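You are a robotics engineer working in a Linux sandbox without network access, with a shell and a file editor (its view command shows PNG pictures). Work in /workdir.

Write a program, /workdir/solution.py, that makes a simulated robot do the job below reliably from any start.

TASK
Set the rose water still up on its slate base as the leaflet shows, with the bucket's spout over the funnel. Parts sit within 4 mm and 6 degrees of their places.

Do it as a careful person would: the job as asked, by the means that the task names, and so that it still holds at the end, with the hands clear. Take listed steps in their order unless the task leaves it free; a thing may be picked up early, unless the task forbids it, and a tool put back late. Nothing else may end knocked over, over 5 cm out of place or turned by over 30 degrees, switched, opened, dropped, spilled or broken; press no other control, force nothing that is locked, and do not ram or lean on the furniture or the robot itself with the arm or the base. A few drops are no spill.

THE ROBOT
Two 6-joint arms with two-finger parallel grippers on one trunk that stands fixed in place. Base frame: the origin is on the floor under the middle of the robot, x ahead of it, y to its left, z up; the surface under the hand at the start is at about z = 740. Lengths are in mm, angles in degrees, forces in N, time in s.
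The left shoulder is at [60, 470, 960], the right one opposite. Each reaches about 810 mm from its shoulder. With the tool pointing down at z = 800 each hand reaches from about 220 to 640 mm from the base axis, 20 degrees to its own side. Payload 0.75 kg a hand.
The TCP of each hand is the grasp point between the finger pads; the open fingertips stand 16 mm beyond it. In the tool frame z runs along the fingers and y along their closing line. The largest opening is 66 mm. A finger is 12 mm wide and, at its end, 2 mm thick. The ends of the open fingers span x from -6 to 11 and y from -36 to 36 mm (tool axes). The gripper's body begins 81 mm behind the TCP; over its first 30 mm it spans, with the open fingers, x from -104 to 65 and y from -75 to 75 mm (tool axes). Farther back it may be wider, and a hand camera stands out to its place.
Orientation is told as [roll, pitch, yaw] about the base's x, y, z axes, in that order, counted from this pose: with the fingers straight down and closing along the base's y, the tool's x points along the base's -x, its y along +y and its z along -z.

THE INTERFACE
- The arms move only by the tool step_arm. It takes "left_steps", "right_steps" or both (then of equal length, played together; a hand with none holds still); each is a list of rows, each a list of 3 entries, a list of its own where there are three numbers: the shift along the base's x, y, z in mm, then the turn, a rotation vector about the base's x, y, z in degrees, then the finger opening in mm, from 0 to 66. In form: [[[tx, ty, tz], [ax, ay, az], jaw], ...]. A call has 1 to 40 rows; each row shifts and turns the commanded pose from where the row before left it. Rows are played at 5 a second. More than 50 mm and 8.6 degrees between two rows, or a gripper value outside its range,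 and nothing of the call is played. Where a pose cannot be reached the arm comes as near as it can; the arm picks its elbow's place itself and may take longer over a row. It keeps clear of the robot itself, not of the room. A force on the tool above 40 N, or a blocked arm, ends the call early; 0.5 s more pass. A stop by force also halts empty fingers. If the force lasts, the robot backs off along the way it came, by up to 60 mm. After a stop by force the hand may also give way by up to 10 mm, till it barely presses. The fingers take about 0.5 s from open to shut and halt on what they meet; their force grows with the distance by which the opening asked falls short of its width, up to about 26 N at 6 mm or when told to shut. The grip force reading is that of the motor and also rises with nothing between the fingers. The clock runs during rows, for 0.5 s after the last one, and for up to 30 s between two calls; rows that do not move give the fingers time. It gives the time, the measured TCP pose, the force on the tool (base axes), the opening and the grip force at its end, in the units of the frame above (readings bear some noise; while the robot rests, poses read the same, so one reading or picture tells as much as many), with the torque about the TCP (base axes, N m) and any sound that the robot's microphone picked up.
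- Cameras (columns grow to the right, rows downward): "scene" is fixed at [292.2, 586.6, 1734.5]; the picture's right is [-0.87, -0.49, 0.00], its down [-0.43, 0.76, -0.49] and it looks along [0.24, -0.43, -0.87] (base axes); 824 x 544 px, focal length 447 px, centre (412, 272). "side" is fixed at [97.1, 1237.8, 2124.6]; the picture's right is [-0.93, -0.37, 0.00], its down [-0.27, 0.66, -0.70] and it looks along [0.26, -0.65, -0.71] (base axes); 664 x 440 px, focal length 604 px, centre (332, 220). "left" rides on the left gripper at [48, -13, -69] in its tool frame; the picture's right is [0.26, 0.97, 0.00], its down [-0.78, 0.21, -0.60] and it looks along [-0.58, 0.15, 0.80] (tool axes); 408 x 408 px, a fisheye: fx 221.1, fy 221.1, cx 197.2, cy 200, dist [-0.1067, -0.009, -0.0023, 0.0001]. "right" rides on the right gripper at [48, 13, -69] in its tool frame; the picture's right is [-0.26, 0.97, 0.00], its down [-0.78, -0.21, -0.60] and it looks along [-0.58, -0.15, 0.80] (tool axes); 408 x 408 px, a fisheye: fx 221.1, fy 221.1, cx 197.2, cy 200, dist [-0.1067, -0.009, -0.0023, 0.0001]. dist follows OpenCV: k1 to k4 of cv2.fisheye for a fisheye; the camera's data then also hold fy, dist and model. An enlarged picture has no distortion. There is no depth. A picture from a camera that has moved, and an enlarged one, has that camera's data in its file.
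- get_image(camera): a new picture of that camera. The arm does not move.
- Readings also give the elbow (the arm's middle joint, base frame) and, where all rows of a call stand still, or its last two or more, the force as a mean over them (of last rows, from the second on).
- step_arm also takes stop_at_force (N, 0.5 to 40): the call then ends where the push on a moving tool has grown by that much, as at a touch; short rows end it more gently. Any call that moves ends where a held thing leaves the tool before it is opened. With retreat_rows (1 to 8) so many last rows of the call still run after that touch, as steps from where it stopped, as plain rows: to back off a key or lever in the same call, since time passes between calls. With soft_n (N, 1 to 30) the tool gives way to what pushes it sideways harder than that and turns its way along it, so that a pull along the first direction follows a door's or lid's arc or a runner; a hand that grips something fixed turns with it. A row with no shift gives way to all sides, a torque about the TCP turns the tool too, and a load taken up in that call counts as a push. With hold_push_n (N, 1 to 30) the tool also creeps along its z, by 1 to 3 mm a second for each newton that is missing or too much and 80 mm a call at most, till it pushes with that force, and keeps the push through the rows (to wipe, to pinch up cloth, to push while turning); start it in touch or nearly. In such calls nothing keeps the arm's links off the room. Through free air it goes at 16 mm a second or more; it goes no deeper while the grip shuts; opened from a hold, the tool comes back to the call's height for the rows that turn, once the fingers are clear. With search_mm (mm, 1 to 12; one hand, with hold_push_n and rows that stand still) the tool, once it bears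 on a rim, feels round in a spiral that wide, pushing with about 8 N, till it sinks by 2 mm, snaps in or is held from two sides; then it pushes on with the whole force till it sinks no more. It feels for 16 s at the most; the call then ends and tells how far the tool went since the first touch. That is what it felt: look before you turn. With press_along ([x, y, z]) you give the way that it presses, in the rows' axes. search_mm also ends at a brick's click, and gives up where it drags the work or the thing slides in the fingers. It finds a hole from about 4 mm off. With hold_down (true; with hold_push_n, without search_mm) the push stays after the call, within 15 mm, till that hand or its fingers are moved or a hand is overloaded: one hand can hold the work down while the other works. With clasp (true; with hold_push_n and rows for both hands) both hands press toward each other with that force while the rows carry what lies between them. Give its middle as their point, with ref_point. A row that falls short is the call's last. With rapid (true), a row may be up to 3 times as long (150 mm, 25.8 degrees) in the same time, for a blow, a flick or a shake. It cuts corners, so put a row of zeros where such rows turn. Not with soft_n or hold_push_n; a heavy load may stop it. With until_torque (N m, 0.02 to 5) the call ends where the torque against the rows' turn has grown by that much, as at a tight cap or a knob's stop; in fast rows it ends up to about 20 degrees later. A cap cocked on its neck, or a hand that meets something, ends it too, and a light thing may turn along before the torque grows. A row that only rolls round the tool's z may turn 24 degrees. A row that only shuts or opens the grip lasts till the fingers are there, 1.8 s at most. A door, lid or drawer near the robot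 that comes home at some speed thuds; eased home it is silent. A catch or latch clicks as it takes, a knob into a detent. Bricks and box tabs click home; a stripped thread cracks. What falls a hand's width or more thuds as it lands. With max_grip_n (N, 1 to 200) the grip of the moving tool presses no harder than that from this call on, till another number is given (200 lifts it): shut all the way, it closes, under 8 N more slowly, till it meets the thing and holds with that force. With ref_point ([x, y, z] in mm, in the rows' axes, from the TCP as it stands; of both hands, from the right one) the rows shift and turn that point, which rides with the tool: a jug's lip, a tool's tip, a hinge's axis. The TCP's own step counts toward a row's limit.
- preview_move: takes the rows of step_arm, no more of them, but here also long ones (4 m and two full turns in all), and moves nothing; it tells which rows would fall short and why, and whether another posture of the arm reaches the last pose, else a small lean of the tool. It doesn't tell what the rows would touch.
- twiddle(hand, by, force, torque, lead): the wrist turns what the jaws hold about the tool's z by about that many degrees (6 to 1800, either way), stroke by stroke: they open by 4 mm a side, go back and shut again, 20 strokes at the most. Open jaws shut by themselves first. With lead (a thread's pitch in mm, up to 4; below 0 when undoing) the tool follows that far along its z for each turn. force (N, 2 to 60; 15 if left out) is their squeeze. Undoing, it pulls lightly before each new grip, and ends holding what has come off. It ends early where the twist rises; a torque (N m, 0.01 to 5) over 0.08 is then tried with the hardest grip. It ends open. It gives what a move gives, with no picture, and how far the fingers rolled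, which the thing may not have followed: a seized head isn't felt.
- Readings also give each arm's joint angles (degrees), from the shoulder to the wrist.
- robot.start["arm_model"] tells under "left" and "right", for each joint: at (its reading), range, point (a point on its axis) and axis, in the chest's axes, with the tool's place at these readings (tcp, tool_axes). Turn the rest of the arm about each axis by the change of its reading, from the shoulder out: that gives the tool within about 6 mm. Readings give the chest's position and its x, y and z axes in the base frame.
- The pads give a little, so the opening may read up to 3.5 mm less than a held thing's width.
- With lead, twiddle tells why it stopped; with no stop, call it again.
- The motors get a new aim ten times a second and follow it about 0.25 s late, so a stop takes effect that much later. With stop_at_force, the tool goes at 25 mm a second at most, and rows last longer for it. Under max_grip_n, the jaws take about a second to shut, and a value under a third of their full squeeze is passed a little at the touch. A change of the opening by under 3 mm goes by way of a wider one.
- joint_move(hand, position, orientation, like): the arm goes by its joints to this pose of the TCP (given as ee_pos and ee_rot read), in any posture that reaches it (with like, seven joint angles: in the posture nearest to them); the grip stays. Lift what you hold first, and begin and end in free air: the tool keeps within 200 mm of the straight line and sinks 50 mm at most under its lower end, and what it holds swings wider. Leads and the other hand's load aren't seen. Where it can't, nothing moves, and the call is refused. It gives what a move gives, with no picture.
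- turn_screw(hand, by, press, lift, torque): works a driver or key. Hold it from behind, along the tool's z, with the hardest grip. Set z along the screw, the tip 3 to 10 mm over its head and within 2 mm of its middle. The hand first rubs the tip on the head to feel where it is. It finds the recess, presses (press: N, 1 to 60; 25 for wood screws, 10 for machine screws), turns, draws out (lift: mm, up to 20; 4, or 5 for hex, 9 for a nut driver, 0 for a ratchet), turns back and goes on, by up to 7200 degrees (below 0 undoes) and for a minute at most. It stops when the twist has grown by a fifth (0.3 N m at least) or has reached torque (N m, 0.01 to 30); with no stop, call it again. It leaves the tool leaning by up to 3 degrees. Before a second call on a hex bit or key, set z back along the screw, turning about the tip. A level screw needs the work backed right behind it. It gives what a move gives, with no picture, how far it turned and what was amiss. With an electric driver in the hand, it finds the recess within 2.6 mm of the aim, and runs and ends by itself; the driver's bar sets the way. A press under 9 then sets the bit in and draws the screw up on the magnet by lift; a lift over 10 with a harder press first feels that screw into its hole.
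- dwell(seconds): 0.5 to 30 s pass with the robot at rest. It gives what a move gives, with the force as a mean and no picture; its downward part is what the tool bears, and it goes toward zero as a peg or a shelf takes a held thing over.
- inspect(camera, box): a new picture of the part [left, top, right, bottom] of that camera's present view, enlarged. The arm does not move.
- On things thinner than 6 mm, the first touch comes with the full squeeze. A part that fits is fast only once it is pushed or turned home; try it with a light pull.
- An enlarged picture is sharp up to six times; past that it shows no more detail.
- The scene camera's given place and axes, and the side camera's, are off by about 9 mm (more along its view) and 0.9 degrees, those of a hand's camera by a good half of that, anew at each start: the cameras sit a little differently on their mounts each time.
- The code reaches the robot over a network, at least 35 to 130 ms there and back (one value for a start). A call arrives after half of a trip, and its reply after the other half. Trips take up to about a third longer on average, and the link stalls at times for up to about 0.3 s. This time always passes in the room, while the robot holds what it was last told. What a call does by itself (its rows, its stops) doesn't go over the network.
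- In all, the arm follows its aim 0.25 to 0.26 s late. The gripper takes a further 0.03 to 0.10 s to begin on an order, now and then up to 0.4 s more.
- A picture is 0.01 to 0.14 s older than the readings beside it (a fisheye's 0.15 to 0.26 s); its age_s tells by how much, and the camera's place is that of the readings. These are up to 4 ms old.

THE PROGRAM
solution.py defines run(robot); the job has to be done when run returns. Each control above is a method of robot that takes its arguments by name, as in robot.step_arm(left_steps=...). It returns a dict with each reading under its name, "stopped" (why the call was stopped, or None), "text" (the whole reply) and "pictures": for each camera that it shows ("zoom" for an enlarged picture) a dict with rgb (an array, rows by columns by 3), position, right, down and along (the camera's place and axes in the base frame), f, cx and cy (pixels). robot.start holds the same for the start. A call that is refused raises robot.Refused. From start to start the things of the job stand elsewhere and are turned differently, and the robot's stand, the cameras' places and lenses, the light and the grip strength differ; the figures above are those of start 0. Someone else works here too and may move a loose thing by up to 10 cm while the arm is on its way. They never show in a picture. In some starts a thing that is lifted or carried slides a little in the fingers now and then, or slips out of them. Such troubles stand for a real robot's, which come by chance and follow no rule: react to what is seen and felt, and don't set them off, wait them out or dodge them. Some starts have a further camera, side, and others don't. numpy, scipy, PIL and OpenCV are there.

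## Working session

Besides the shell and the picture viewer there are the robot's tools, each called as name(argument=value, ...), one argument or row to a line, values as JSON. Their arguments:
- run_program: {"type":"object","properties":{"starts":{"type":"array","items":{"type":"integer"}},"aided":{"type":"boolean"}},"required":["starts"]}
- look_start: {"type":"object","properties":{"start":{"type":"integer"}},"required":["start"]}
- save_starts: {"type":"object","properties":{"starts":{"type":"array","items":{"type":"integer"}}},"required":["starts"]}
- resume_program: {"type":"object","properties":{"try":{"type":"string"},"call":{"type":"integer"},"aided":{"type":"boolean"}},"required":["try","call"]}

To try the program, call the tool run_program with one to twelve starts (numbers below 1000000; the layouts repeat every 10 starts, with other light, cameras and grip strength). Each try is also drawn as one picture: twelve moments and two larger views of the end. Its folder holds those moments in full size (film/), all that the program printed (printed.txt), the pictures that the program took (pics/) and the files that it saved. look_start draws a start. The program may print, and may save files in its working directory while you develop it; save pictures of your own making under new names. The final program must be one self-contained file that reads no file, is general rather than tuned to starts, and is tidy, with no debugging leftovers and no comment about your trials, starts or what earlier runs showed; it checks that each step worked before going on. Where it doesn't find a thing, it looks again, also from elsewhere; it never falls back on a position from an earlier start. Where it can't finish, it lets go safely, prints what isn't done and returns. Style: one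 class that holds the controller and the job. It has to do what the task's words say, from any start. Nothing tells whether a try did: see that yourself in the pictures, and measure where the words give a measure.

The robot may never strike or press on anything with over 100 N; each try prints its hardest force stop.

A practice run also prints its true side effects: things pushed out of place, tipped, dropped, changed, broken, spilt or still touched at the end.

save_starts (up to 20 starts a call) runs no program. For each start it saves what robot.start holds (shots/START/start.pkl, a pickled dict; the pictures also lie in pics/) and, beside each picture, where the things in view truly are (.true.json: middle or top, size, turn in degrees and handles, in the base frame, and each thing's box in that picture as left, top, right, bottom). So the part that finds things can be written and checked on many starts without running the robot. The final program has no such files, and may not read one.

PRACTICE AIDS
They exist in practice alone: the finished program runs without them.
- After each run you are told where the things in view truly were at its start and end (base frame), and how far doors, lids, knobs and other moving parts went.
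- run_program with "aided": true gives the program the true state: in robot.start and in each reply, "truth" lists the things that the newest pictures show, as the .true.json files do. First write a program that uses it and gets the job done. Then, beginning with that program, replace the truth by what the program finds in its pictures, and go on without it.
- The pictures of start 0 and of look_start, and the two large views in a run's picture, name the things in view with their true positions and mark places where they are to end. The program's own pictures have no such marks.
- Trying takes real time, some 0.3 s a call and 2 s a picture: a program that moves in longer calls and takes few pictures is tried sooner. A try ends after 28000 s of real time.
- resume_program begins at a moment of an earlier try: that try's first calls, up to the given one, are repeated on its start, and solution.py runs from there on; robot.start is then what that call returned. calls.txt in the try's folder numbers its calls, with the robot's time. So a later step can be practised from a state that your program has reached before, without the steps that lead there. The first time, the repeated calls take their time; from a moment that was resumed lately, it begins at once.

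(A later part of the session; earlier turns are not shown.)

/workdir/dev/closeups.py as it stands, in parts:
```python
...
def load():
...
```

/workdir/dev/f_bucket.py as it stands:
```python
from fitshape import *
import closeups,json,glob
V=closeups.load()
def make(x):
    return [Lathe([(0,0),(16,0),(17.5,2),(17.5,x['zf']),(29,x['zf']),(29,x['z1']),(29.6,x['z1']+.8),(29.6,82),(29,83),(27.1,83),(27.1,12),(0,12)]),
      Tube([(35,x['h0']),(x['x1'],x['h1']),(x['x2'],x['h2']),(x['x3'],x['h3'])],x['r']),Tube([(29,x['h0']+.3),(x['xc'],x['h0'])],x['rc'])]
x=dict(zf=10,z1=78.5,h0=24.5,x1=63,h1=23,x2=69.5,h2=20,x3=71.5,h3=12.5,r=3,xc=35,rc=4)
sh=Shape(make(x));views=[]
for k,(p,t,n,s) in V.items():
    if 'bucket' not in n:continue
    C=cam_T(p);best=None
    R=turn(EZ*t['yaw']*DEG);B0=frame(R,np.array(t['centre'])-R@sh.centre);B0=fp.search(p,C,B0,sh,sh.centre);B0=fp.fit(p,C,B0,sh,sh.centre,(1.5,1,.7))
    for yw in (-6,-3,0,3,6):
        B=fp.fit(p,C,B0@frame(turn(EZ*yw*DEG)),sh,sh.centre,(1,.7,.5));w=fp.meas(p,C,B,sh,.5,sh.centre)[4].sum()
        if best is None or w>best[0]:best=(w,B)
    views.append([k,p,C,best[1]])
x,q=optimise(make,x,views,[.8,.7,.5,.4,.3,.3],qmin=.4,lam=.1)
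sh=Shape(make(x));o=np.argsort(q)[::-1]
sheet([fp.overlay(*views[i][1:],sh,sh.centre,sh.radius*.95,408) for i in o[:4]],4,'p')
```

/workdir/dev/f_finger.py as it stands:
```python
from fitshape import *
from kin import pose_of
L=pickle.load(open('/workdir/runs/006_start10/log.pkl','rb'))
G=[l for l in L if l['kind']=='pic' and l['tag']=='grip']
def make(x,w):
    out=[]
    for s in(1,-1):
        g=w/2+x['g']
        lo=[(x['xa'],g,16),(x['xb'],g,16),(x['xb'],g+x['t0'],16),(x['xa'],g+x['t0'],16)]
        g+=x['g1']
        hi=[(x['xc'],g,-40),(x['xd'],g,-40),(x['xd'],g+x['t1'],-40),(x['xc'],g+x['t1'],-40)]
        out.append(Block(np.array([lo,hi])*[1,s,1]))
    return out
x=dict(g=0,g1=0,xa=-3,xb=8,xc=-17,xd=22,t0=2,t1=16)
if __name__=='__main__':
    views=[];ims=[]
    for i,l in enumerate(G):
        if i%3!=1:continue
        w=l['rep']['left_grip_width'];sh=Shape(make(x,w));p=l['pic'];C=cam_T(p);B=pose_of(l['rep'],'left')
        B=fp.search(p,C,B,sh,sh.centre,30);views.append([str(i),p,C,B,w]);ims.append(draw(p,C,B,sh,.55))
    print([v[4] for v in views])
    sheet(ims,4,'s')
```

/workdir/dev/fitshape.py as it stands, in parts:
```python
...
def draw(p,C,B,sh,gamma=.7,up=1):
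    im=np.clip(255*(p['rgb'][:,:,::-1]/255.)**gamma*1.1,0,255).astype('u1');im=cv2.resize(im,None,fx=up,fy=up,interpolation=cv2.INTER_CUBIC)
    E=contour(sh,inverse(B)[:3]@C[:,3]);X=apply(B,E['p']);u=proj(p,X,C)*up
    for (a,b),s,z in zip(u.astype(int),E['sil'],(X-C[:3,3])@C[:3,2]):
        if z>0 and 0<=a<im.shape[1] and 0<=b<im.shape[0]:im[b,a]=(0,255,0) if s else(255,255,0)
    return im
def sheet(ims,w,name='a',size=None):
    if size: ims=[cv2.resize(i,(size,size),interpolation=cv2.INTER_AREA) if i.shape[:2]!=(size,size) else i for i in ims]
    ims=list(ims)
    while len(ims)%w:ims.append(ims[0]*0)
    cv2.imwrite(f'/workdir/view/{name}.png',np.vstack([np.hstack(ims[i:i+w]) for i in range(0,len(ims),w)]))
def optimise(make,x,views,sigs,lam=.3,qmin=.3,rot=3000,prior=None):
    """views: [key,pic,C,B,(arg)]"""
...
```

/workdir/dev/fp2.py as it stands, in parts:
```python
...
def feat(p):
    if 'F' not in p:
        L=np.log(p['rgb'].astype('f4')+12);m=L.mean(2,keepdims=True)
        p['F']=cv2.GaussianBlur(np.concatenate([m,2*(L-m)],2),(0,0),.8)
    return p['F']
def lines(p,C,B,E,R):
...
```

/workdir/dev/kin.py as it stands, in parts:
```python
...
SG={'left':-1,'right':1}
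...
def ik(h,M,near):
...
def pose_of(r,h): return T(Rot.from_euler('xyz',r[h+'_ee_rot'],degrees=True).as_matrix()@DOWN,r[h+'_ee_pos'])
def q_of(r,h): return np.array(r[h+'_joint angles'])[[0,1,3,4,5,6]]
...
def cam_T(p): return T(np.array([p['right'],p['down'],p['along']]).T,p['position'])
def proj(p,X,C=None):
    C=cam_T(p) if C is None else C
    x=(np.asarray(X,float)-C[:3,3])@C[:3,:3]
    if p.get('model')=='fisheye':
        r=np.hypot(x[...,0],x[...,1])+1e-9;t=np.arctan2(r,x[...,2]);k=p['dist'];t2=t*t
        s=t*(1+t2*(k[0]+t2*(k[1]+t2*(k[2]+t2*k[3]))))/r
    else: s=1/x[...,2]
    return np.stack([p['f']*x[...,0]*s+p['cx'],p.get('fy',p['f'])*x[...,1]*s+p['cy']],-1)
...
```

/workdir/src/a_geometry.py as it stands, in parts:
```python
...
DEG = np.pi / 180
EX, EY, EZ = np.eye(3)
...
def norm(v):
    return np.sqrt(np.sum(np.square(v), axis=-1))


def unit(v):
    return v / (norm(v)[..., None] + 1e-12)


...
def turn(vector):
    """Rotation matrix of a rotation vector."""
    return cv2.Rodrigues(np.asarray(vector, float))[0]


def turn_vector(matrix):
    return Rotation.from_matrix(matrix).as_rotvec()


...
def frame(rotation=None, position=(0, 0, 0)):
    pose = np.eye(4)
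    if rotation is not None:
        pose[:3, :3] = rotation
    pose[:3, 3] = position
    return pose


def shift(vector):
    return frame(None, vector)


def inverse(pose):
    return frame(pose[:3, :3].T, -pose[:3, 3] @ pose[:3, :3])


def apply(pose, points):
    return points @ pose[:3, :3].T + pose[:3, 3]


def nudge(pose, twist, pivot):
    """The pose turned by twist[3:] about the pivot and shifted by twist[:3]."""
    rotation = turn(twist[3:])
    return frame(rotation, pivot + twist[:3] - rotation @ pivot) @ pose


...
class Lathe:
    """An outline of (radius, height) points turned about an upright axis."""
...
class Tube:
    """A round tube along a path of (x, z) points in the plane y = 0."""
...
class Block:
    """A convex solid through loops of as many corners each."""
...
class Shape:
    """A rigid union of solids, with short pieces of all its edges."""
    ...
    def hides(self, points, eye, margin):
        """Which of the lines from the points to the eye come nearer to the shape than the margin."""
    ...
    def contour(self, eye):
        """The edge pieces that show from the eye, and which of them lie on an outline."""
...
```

View /workdir/view/a.png

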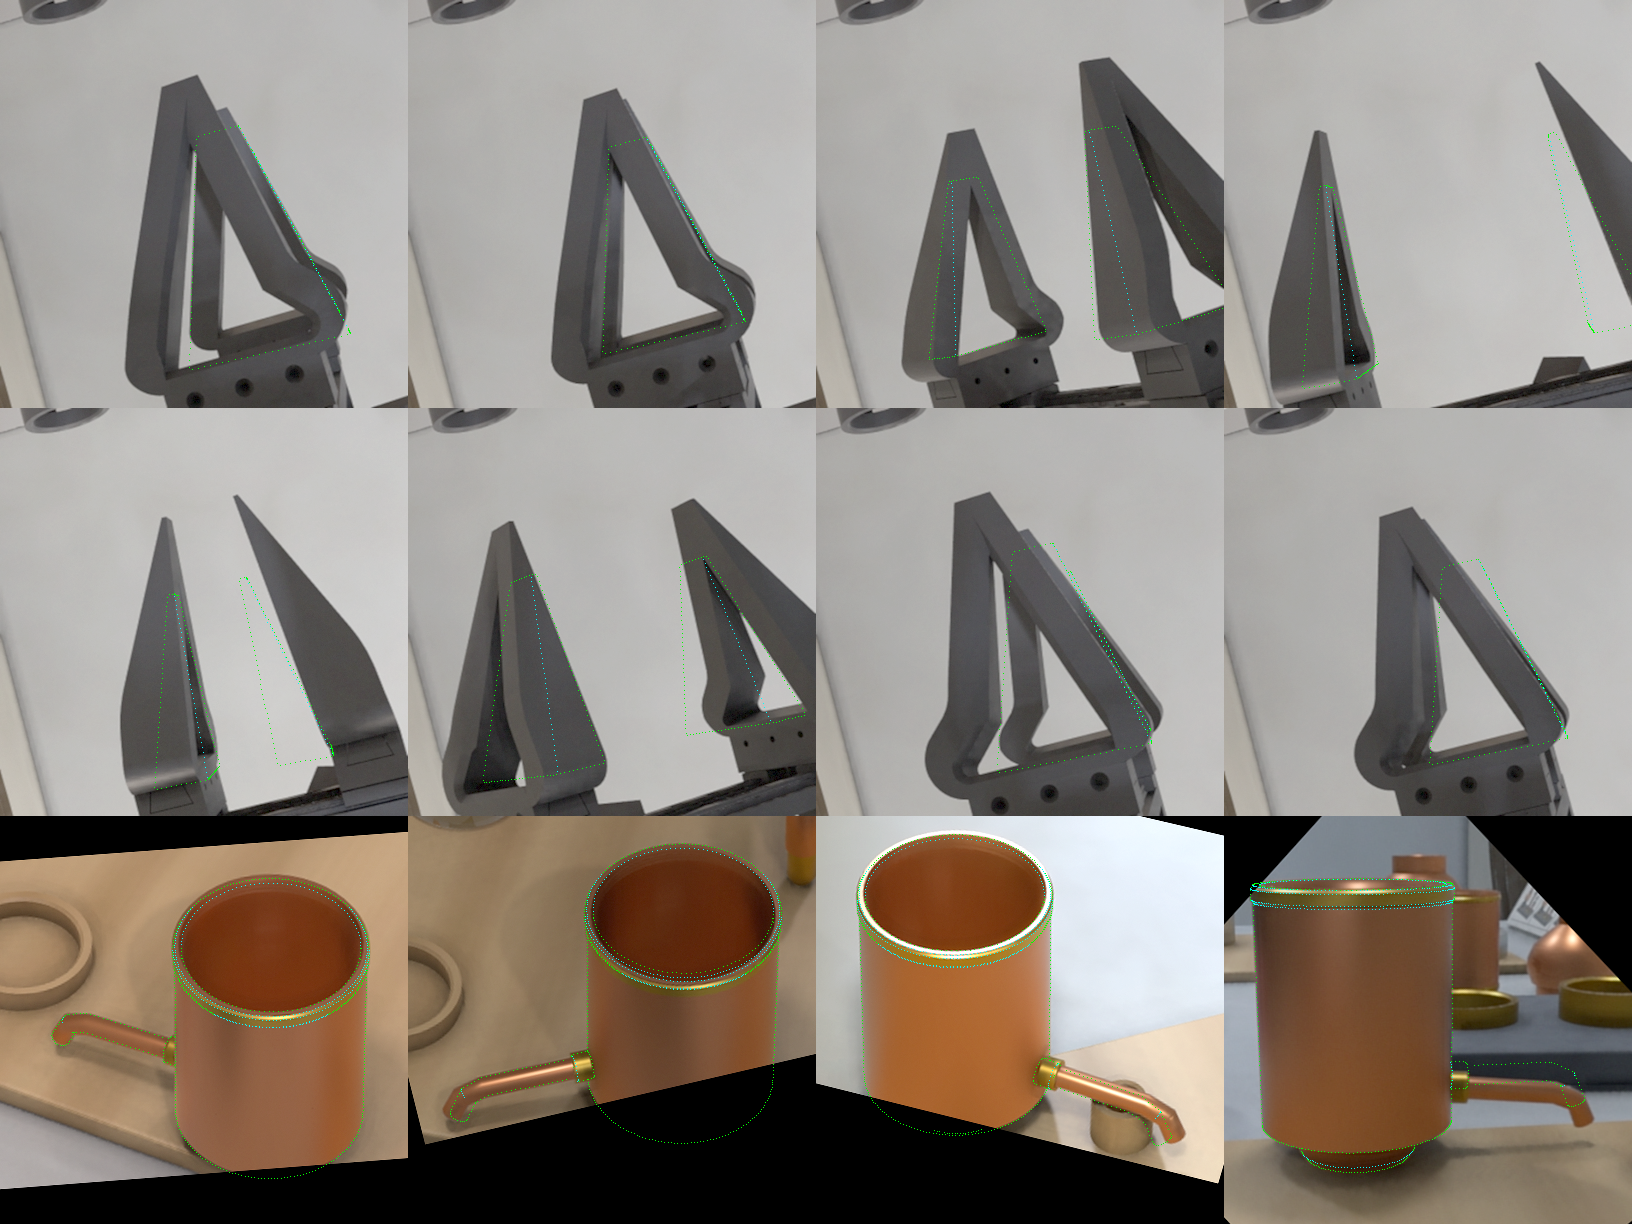

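```bash
cd /workdir/dev; export OMP_NUM_THREADS=1 OPENBLAS_NUM_THREADS=1
sed -i "s/^x=dict(zf=10.*/x=dict(zf=10,z1=78.5,h0=21.5,x1=62,h1=19,x2=69,h2=16,x3=72,h3=8,r=3,xc=34,rc=4.2)/" f_bucket.py
python3 - <<'E'
s=open('f_finger.py').read()
s=s[:s.index("if __name__")].replace("xc=-17,xd=22,t0=2,t1=16","xc=-25,xd=19,t0=2,t1=19").replace(",-40)",",-30)")
s+='''
if __name__=='__main__':
    from scipy.optimize import least_squares
    tips={0:[(180,81),None],1:[(193,93),None],2:[(145,131),(279,59)],3:[(97,131),(314,63)],4:[(166,110),(236,87)],5:[(95,117),(275,96)],6:[(156,88),None],7:[(173,104),None]}
    Ls=G[1::3]
    def res(v):
        r=[]
        for i,l in enumerate(Ls):
            C=nudge(cam_T(l['pic']),v[:6],np.array([440,130,960.]));B=pose_of(l['rep'],'left');w=l['rep']['left_grip_width']/2+1
            X=apply(B,np.array([[v[6],w,16],[v[6],-w,16]]));u=proj(l['pic'],X,C)
            if tips[i][1] is None: r+=list(u[norm(X-C[:3,3]).argmin()]-tips[i][0])
            else: r+=list((u[np.argsort(u[:,0])]-tips[i]).ravel())
        return np.r_[r,v[:3]/10,v[3:6]/.05]
    v=least_squares(res,np.zeros(7));print(v.x.round(2),v.fun.round(0));v=v.x
    x['xa']=v[6]-5.5;x['xb']=v[6]+5.5
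    views=[[str(i),l['pic'],nudge(cam_T(l['pic']),v[:6],np.array([440,130,960.])),pose_of(l['rep'],'left'),l['rep']['left_grip_width']] for i,l in enumerate(Ls)]
    B0={v[0]:v[3] for v in views}
    def prior(v,B,o):
        A=B0[v[0]];d=np.r_[apply(A@inverse(B),o)-o,turn_vector(A[:3,:3]@B[:3,:3].T)];Pi=np.diag([10]*3+[3e5]*3);return Pi,Pi@d
    x,q=optimise(make,x,views,[2,2,2,1.5,1.5,1,1,.7,.5,.4,.3,.3,.3],prior=prior,lam=.05,qmin=0)
    sheet([draw(v[1],v[2],v[3],Shape(make(x,v[4])),.55) for v in views],4,'s')
'''
open('f_finger.py','w').write(s)
E
python3 f_bucket.py & python3 f_finger.py; wait;python3 -c "
import cv2,numpy as np
cv2.imwrite('/workdir/view/a.png',np.vstack([cv2.imread('/workdir/view/s.png'),cv2.imread('/workdir/view/p.png')]))"
```

```text
[ 5.6  -1.18 -7.97 -0.01  0.06 -0.04  3.41] [ 1. -1. -0.  0.  0. -0. -1.  0. -1.  0. -1.  1.  0.  1.  2.  1.  0.  0.
  0. -1.  0. -0. -1. -2.  1. -0. -1. -0.  1. -1.]
{'g': 0.27, 'g1': 4.81, 'xa': -1.45, 'xb': 8.28, 'xc': -19.02, 'xd': 17.3, 't0': 1.19, 't1': 17.0}
0=0.69 1=0.64 2=0.67 3=0.72 4=0.67 5=0.70 6=0.66 7=0.61
{'zf': 10.31, 'z1': 78.01, 'h0': 20.8, 'x1': 61.84, 'h1': 18.79, 'x2': 68.91, 'h2': 15.65, 'x3': 71.52, 'h3': 9.27, 'r': 3.23, 'xc': 34.21, 'rc': 4.32}
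3:46=0.65 3:50=0.60 3:120=0.78 6:74=0.73 6:78=0.71 6:120=0.83 9:71=0.73 9:75=0.69 9:121=0.60 0:133=0.80
```

View /workdir/view/a.png

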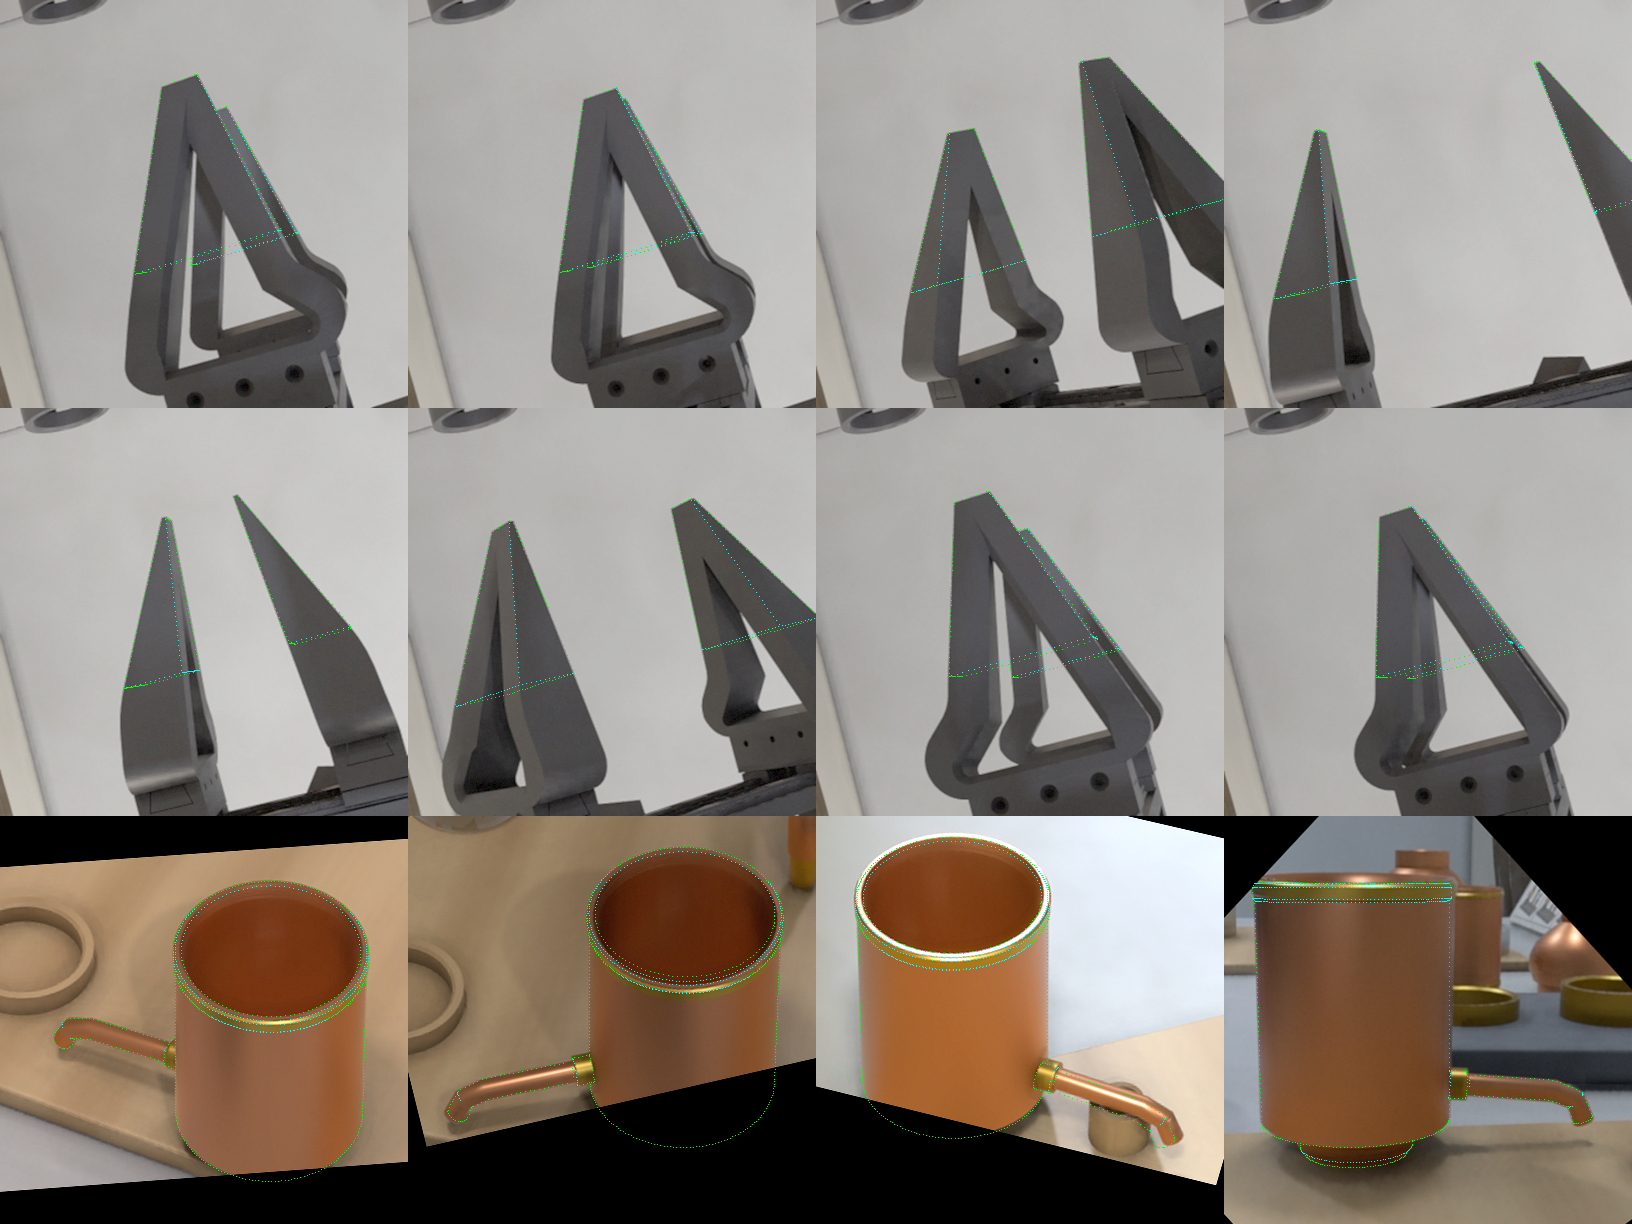

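```bash
cd /workdir; export OMP_NUM_THREADS=1 OPENBLAS_NUM_THREADS=1
cat > dev/models0.py <<'E'
import sys;sys.path.insert(0,'/workdir/src')
from a_geometry import *
def ring(x,a,b,z0,h,c=1):return Lathe([(a,z0),(b,z0),(b,h),(a+c,h),(a,h-c)],at=(x,0,0))
def rect(a,b,z):return [(-a,-b,z),(a,-b,z),(a,b,z),(-a,b,z)]
def arch():
    half=[(60,15)]+[(41.6+18.4*np.cos(t),21+18.4*np.sin(t)) for t in np.linspace(0,np.pi/2,7)]
    return half+[(-u,v) for u,v in half[::-1]]
M={
'burner':[Lathe([(0,0),(17.7,0),(19,1.5),(19,19.8),(15.1,24),(7,24),(6.2,23),(6.2,11),(0,11)])],
'wick':[Lathe([(0,0),(3.9,0),(5.2,2.2),(5.2,11),(8,11),(8,21.7),(7.4,22.4),(3.5,22.4),(3.5,25.3),(2.8,27),(0,27)])],
'stand':[Lathe([(24,0),(28.3,0),(29,2),(29,11.4),(24,11.4)]),Lathe([(23,44),(29,44),(29,56),(24.4,56),(23,54.4)])],
'pot':[Lathe([(0,0),(20.5,0),(21.7,2),(21.7,10.4),(28.8,10.4),(40.5,18.9),(44,32.7),(41.4,46.6),(33.4,56.7),(26,62.2),(26,78),(24.2,78),(24.2,63),(20.2,63),(20.2,59),(0,30)])],
'sieve':[Lathe([(0,0),(21.5,0),(22.8,1.4),(22.8,3),(2.8,3),(2.8,16),(5.8,16),(5.8,26),(4.7,27),(0,27)])],
'column':[Lathe([(0,0),(21,0),(22.5,2),(22.5,11.6),(26,11.6),(26,13),(26.6,13.5),(26.6,15.5),(26,16),(26,67),(26.6,67.5),(26.6,69.3),(26,69.8),(26,72),(24.2,72),(24.2,29),(20.7,29),(20.7,1),(0,1)])],
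'basket':[Lathe([(0,0),(21.3,0),(22.5,2),(22.5,28),(3,28),(3,46.8),(5.9,46.8),(5.9,57),(5,58),(0,58)])],
'dome':[Lathe([(0,0),(21.2,0),(22.4,1.5),(22.4,11.7),(25.8,11.7),(28.4,18.3),(29,26.7),(25.3,36.4),(18.5,42.6),(8.8,50.2),(8.8,62),(7,62),(5.8,60.5),(5.8,50),(0,50)])],
'bottle':[Lathe([(0,0),(19,0),(22,2.3),(22,61),(19.4,70),(8.8,78),(8.8,92),(6.3,92),(6.3,70),(0,70)])],
'funnel':[Lathe([(0,0),(3.9,0),(5.3,3),(5.3,16.3),(22,34.1),(22,43),(20,43),(20,35),(3,17),(0,17)])],
'pillar':[Lathe([(0,0),(20.5,0),(21.6,1.2),(21.6,23),(15.7,34.2),(15.7,112.7),(26,124.4),(26,136),(19.9,136),(18.7,134.8),(18.7,127),(0,127)])],
'bucket':[Lathe([(0,0),(16,0),(17.5,2),(17.5,10.2),(29,10.2),(29,78),(29.6,78.8),(29.6,82),(29,83),(27.1,83),(27.1,12),(0,12)]),Tube([(34,20.8),(61.8,18.8),(68.9,15.7),(71.5,9.3)],3.2),Tube([(29,21.1),(34,20.8)],4.3)],
'coil':[Lathe([(0,0),(24.5,0),(25.5,1),(25.5,3.2),(24.9,4),(24.9,57),(21.5,61),(18,57),(18,4),(0,4)]),Lathe([(0,67.2),(3.8,67.2),(8.9,75.6),(8.9,93),(6.8,93),(5.7,92),(5.7,82),(0,82)])],
'pipe':[Tube(arch(),5.5)]+[Lathe([(0,0),(3,0),(4.2,1.8),(4.2,15),(0,15)],at=(s*60,0,0)) for s in(1,-1)],
'slate':[Block([rect(150,65,0),rect(150,65,18.8),rect(148.8,63.8,20)]),ring(-91.6,30.4,34.2,20,29),ring(-91.6,20.3,23.9,20,25),ring(28.6,22.6,26.1,20,34),ring(100.7,23,26.5,20,29.4)],
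'board':[Block([rect(125,145,0),rect(125,145,9)])],
}
SH={k:Shape(v) for k,v in M.items()}
def key(name):
    for k in('board','slate','stand','pot','burner','wick','sieve','column','basket','dome','bottle','funnel','pillar','bucket','coil','pipe'):
        if k in name:return k
def truth_pose(t):
    sh=SH[key(t['name'])];R=turn(EZ*t['yaw']*DEG);c=np.array(t['centre'],float);c[2]=t['foot_top_z'][0]
    return frame(R,c-R@(sh.centre*[1,1,0]))
def truths(s):
    import glob,json
    return {t['name']:t for f in glob.glob(f'/workdir/shots/{s%10}/pics/*.true.json') for t in json.load(open(f))['things']}
E
cat > dev/camfit.py <<'E'
from fitshape import *
from models0 import SH,key,truth_pose,truths
from kin import pose_of,q_of
def scene(s):return {n:(SH[key(n)],truth_pose(t)) for n,t in truths(s).items() if t['tilt']<2}
def fingers(w):
    return Shape([Block(np.array([[(-1.5,g,16),(8.3,g,16),(8.3,g+1.3,16),(-1.5,g+1.3,16)],[(-19,g+4.8,-30),(17.3,g+4.8,-30),(17.3,g+21.8,-30),(-19,g+21.8,-30)],[(-32,g+6,-62),(30,g+6,-62),(30,g+24,-62),(-32,g+24,-62)]])*[1,s,1]) for s in(1,-1) for g in[w/2+.2]])
FG=fingers(66)
def edges(p,C,W,Tool=None,step=2.):
    out=[];H,Wd=p['rgb'].shape[:2]
    for j,(n,(sh,B)) in enumerate(W.items()):
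        i,s=sh.contour(apply(inverse(B),C[:3,3]));X=apply(B,sh.point[i]);u=proj(p,X,C);x=apply(inverse(C),X)
        ok=(x[:,2]>30)&(u>4).all(1)&(u<[Wd-4,H-4]).all(1)
        if p.get('model')=='fisheye':ok&=norm(u-[p['cx'],p['cy']])<200
        ok&=(np.cumsum(sh.length[i]*p['f']/norm(x))//step!=np.cumsum(np.r_[0,(sh.length[i]*p['f']/norm(x))[:-1]])//step)
        out.append((X[ok],(sh.tangent[i]@B[:3,:3].T)[ok],s[ok],np.full(ok.sum(),j)))
    X,t,s,j=(np.concatenate(c) for c in zip(*out));ok=np.ones(len(X),bool)
    for k,(n,(sh,B)) in enumerate(list(W.items())+([('f',(FG,Tool))] if Tool is not None else [])):
        I=inverse(B);ok&=~(sh.hides(apply(I,X),apply(I,C[:3,3]),4 if n=='f' else -.4)&(j!=k))
    return dict(p=X[ok],t=t[ok],sil=s[ok],j=j[ok])
def maps(p,blur):
    F=fp.feat(p);gx=cv2.Sobel(F,-1,1,0)/8;gy=cv2.Sobel(F,-1,0,1)/8;M=[]
    for a in np.arange(8)*np.pi/8:
        g=np.linalg.norm(gx*np.cos(a)+gy*np.sin(a),axis=2);h=np.linalg.norm(-gx*np.sin(a)+gy*np.cos(a),axis=2);g=np.maximum(g-h,0)
        M.append(cv2.GaussianBlur(cv2.dilate(g*g/(g*g+.03**2),np.ones((3,3))),(0,0),blur))
    return np.pad(np.array(M),((0,0),(1,1),(1,1)))
def Jcam(p,C,X):
    u=proj(p,X,C);return np.stack([(proj(p,X,nudge(C,e*h,C[:3,3]))-u)/h for e,h in zip(np.eye(6),[.01]*3+[1e-5]*3)],-1)
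def coarse(p,C,W,Tool,sp,sr):
    rng=np.random.default_rng(0);E=edges(p,C,W,Tool,8);X=E['p'][E['sil']];u=proj(p,X,C);t=unit(proj(p,X+.1*E['t'][E['sil']],C)-u);J=Jcam(p,C,X)
    b=np.round((np.arctan2(t[:,1],t[:,0])+np.pi/2)/(np.pi/8)).astype(int)%8;mu=np.zeros(6);P=np.diag([sp**2]*3+[(sr*DEG)**2]*3)
    for blur in(4,4,3,3,2,2,1.5):
        M=maps(p,blur);d=rng.multivariate_normal(mu,P,4000);w=(u+(J@d.T).transpose(2,0,1)).astype(int)+1
        S=M[b,np.clip(w[...,1],0,M.shape[1]-1),np.clip(w[...,0],0,M.shape[2]-1)].mean(1);k=np.argsort(-S)[:60];mu=d[k[:10]].mean(0);P=np.cov(d[k].T)*1.3
    return nudge(C,mu,C[:3,3])
def measure(p,C,E,sig):
    X,u,n,s,w=fp.lines(p,C,np.eye(4),E,max(3,3*sig));w=w*np.exp(-.5*(s/sig)**2);Ws=w.sum(1);r=(w*s).sum(1)/(Ws+1e-9)
    return n,r,Ws/(Ws+.15)*np.where(E['sil'],1,.4)
def fine(p,C,W,Tool,sigs=(3,2,2,1.5,1.5,1,1,1,.7,.7,.7,.7,.7,.7)):
    for k,sig in enumerate(sigs):
        if k%5==0:E=edges(p,C,W,Tool)
        n,r,w=measure(p,C,E,sig);J=np.einsum('ij,ijk->ik',n,Jcam(p,C,E['p']));H=(J.T*w)@J+np.eye(6)*1e-3
        C=nudge(C,np.linalg.solve(H,(J.T*w)@r)*1.2,C[:3,3])
    return C,w.sum()/np.where(E['sil'],1,.4).sum(),(E,n,r,w,J,H)
def show(p,C,E,up=1):
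    im=cv2.resize(p['rgb'][:,:,::-1].copy(),None,fx=up,fy=up,interpolation=cv2.INTER_CUBIC)
    for a,b in (proj(p,E['p'],C)*up).astype(int):
        if 0<=a<im.shape[1] and 0<=b<im.shape[0]:im[b,a]=(0,255,0)
    return im
if __name__=='__main__':
    run=sys.argv[1];s=int(run.split('start')[1]);W=scene(s);L=pickle.load(open(f'/workdir/runs/{run}/log.pkl','rb'));out=[];ims=[]
    for i,l in enumerate(L):
        if l['kind']!='pic' or l['cam']=='scene':continue
        p=l['pic'];h=l['cam'];C0=cam_T(p);Tl=pose_of(l['rep'],h);rel=inverse(C0)@Tl
        C=coarse(p,C0,W,Tl,8,2.5);C,q,x=fine(p,C,W,C@rel);out.append(dict(i=i,h=h,C=C,C0=C0,q=q,T=Tl,j=q_of(l['rep'],h),tag=l['tag'],cmd=l['cmd'][h],H=x[-1]))
        if len(ims)<3:ims.append(show(p,C,x[0]))
    pickle.dump(out,open(f'/workdir/dev/cam_{run}.pkl','wb'));print(run,' '.join('%.2f'%o['q'] for o in out));sheet(ims,3,'c'+str(s))
E
cd dev; time (python3 camfit.py 004_start0 & python3 camfit.py 004_start10; wait);python3 camfit.py 005_start20;python3 -c "
import cv2,numpy as np
cv2.imwrite('/workdir/view/a.png',np.vstack([cv2.imread('/workdir/view/c0.png'),cv2.imread('/workdir/view/c10.png')]))"
```

```text
004_start10 0.74 0.77 0.70 0.75 0.73 0.74 0.70 0.73 0.74 0.70 0.69 0.72 0.70 0.73 0.72 0.71 0.68 0.72 0.73 0.72 0.68 0.72 0.73 0.72 0.72 0.73 0.73 0.73 0.73 0.70 0.71 0.70 0.69 0.69 0.71 0.70 0.71 0.67 0.69 0.70 0.70 0.67 0.69 0.69 0.69 0.71 0.66 0.70 0.71 0.72 0.71 0.71
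004_start0 0.75 0.78 0.71 0.76 0.72 0.75 0.71 0.77 0.75 0.71 0.71 0.72 0.72 0.75 0.71 0.72 0.70 0.73 0.74 0.73 0.71 0.74 0.74 0.73 0.74 0.74 0.67 0.67 0.67 0.65 0.67 0.65 0.65 0.65 0.64 0.65 0.66 0.63 0.60 0.64 0.64 0.61 0.64 0.66 0.61 0.65 0.60 0.66 0.68 0.68 0.68 0.68
005_start20 0.64 0.65 0.66 0.65 0.64 0.63 0.64 0.62 0.63 0.64 0.65 0.65 0.65 0.65 0.64 0.64 0.64 0.62 0.63 0.64 0.64 0.62 0.62 0.62 0.63 0.63 0.62 0.63 0.64 0.64 0.63 0.63 0.63 0.62
real	2m55.644s
user	5m28.512s
sys	0m5.797s
```

View /workdir/view/a.png

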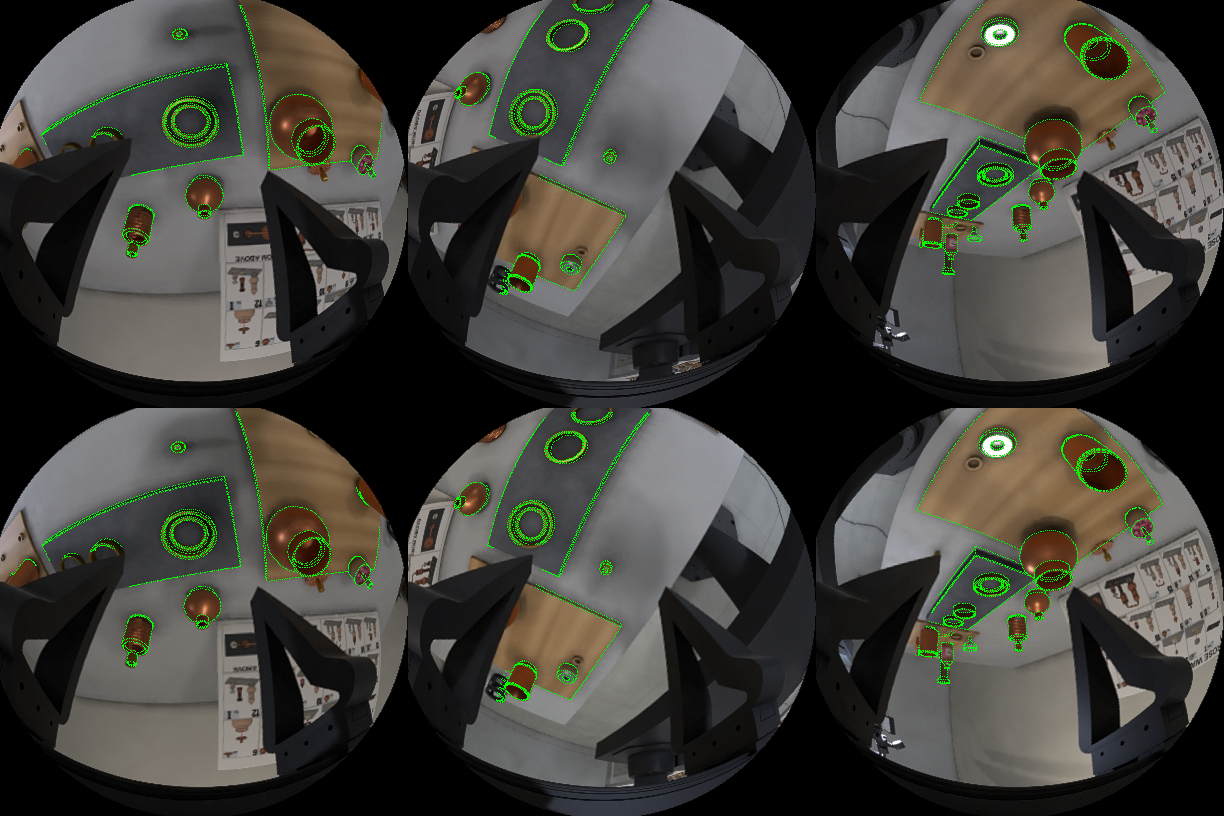

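```bash
cd /workdir/dev; export OMP_NUM_THREADS=1 OPENBLAS_NUM_THREADS=1
cat > armfit.py <<'E'
import sys;sys.path.insert(0,'/workdir/src')
from a_geometry import *
import pickle,kin
from scipy.optimize import least_squares
np.set_printoptions(precision=2,suppress=True,linewidth=170)
def chain(h,q):
    s=kin.SG[h];q=np.asarray(q)*DEG;M=shift((60,-s*470,960));ax=[];pt=[];Ms=[]
    for a,off,qq in zip((s*EZ,EY,EY,s*EZ,EY,s*EZ),((0,0,0),(0,0,0),(60,0,300),(0,0,200),(0,0,100),(0,0,69.7)),q):
        M=M@frame(turn(a*qq),off);ax.append(M[:3,:3]@a);pt.append(M[:3,3]);Ms.append(M)
    return M@shift((0,0,130)),np.array(ax),np.array(pt),Ms
MASS=[(1,.8,(20,0,206)),(2,.79,(0,0,106)),(3,.32,(0,0,51)),(4,.41,(-10,0,47)),(5,.8,(-15,0,45))]
def grav(h,q):
    M,ax,pt,Ms=chain(h,q);t=np.zeros(6)
    for k,m,c in MASS:
        c=apply(Ms[k],np.array(c,float));t[:k+1]+=np.sum(np.cross(c-pt[:k+1],-EZ*m*9.81)*ax[:k+1],1)/1000
    return t
def resid(o,h,v,use):
    q=o['j'];g=grav(h,q);dq=v[:6].copy()
    if 'flex' in use:dq+=v[12:18]*g
    if 'sign' in use:dq+=v[18:24]*np.tanh(g/.02)
    if 'lag' in use:dq+=v[24:30]*np.tanh(o['lag']/.1)
    if 'scale' in use:dq+=v[30:36]*(q-[40,10,90,0,60,0])/100
    Tt=chain(h,q+dq)[0]@inverse(chain(h,q)[0])@o['T']
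    if 'base' in use:Tt=nudge(Tt,np.r_[v[36:39],v[39:42]*DEG],np.array([60,-kin.SG[h]*470,960]))
    mount=inverse(o['T'])@o['C0'];C=Tt@nudge(mount,np.r_[v[6:9],v[9:12]*DEG],mount[:3,3])
    pv=Tt[:3,3]+40*Tt[:3,2];Dm=o['C']@inverse(C)
    return np.r_[apply(Dm,pv)-pv,turn_vector(Dm[:3,:3])/DEG]
if __name__=='__main__':
  for run in('004_start0','004_start10'):
    O=pickle.load(open(f'cam_{run}.pkl','rb'))
    for h in('left','right'):
        A=[o for o in O if o['h']==h and o['tag']=='cal'];prev=None
        for o in A:o['lag']=kin.ik(h,o['cmd'],o['j'])-o['j']
        m=np.mean([o['lag'] for o in A],0)
        for o in A:o['lag']=o['lag']-m
        print(run,h,'raw',np.array([resid(o,h,np.zeros(42),'') for o in A]).mean(0))
        for use in('','flex','flex sign','flex sign lag','flex sign lag scale','flex sign lag base'):
            f=lambda v:np.r_[np.concatenate([resid(o,h,v,use)/[.6,.6,.6,.15,.15,.15] for o in A]),v/3]
            r=least_squares(f,np.zeros(42),max_nfev=6);R=np.array([resid(o,h,r.x,use) for o in A])
            print('  %-20s'%use,R.std(0))
            if use=='flex sign lag':print('     off',r.x[:6],'mount',r.x[6:12],'\n     flex',r.x[12:18],'sign',r.x[18:24],'lag',r.x[24:30])
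E
time python3 armfit.py
```

```text
004_start0 left raw [-2.29 -3.19  7.91 -0.94 -1.77  1.65]
                       [1.43 1.52 1.54 0.27 0.21 0.21]
  flex                 [1.38 1.54 1.13 0.29 0.25 0.2 ]
  flex sign            [1.34 1.52 1.12 0.29 0.26 0.19]
  flex sign lag        [1.36 1.47 0.84 0.28 0.27 0.18]
     off [ 0.9  -0.8   0.88 -1.21 -1.59  1.86] mount [ 0.69 -1.86 -4.22 -0.09 -0.47 -1.14] 
     flex [-0.    0.07 -0.14 -0.54  0.27  1.76] sign [-0.   -0.8   0.88  0.15 -0.27 -0.18] lag [ 0.03 -0.03 -0.18  0.06 -0.26  0.04]
  flex sign lag scale  [1.03 0.98 0.82 0.23 0.25 0.23]
  flex sign lag base   [0.91 0.76 0.52 0.2  0.21 0.19]
004_start0 right raw [-5.46 -1.75  4.63 -0.46  0.58 -1.25]
                       [1.63 1.61 1.87 0.3  0.53 0.28]
  flex                 [1.67 1.57 1.81 0.31 0.52 0.28]
  flex sign            [1.67 1.57 1.8  0.31 0.51 0.28]
  flex sign lag        [1.67 1.55 1.78 0.31 0.52 0.28]
     off [ 0.21  0.1   0.54 -0.57  0.28  2.74] mount [ 4.68  4.18 -7.82 -0.46  0.34 -1.06] 
     flex [ 0.    0.02 -0.25  0.15 -0.11  2.19] sign [ 0.    0.1   0.54 -0.04  0.07 -0.3 ] lag [ 0.01  0.01 -0.02 -0.   -0.06  0.03]
  flex sign lag scale  [1.46 1.67 1.62 0.32 0.5  0.27]
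  flex sign lag base   [1.64 1.6  1.69 0.33 0.48 0.24]
004_start10 left raw [-3.17  0.09  8.3  -1.06 -1.51  2.41]
                       [1.55 1.55 1.72 0.2  0.22 0.18]
  flex                 [1.47 1.52 1.21 0.23 0.29 0.15]
  flex sign            [1.46 1.51 1.2  0.24 0.29 0.13]
  flex sign lag        [1.45 1.53 0.99 0.23 0.3  0.11]
     off [ 0.92 -0.97  0.57 -1.06 -2.64  1.45] mount [ 5.68  0.32 -4.53 -0.12 -0.05 -2.31] 
     flex [ 0.    0.08  0.   -0.02  0.15  1.8 ] sign [ 0.   -0.97  0.57  0.08  0.87 -0.18] lag [ 0.02 -0.   -0.12 -0.01 -0.29  0.01]
  flex sign lag scale  [1.2  0.96 0.92 0.18 0.27 0.18]
  flex sign lag base   [0.97 0.74 0.63 0.14 0.21 0.1 ]
004_start10 right raw [ 1.78 -4.53 -1.   -0.42  0.57 -0.96]
                       [1.13 1.1  1.56 0.21 0.39 0.19]
  flex                 [1.15 1.07 1.53 0.22 0.38 0.19]
  flex sign            [1.15 1.06 1.53 0.22 0.38 0.19]
  flex sign lag        [1.13 1.01 1.45 0.22 0.39 0.18]
     off [ 0.03  0.27  0.27 -0.52  0.38 -1.08] mount [ 3.63 -3.6  -2.35 -0.52  0.02  2.28] 
     flex [ 0.    0.01 -0.19  0.29 -0.26  2.62] sign [ 0.    0.27  0.27 -0.02  0.11 -0.13] lag [ 0.04  0.   -0.07  0.02 -0.09  0.11]
  flex sign lag scale  [1.01 1.08 1.39 0.24 0.39 0.17]
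  flex sign lag base   [1.11 1.04 1.46 0.23 0.37 0.17]
real	3m51.041s
user	3m49.795s
sys	0m0.108s
```

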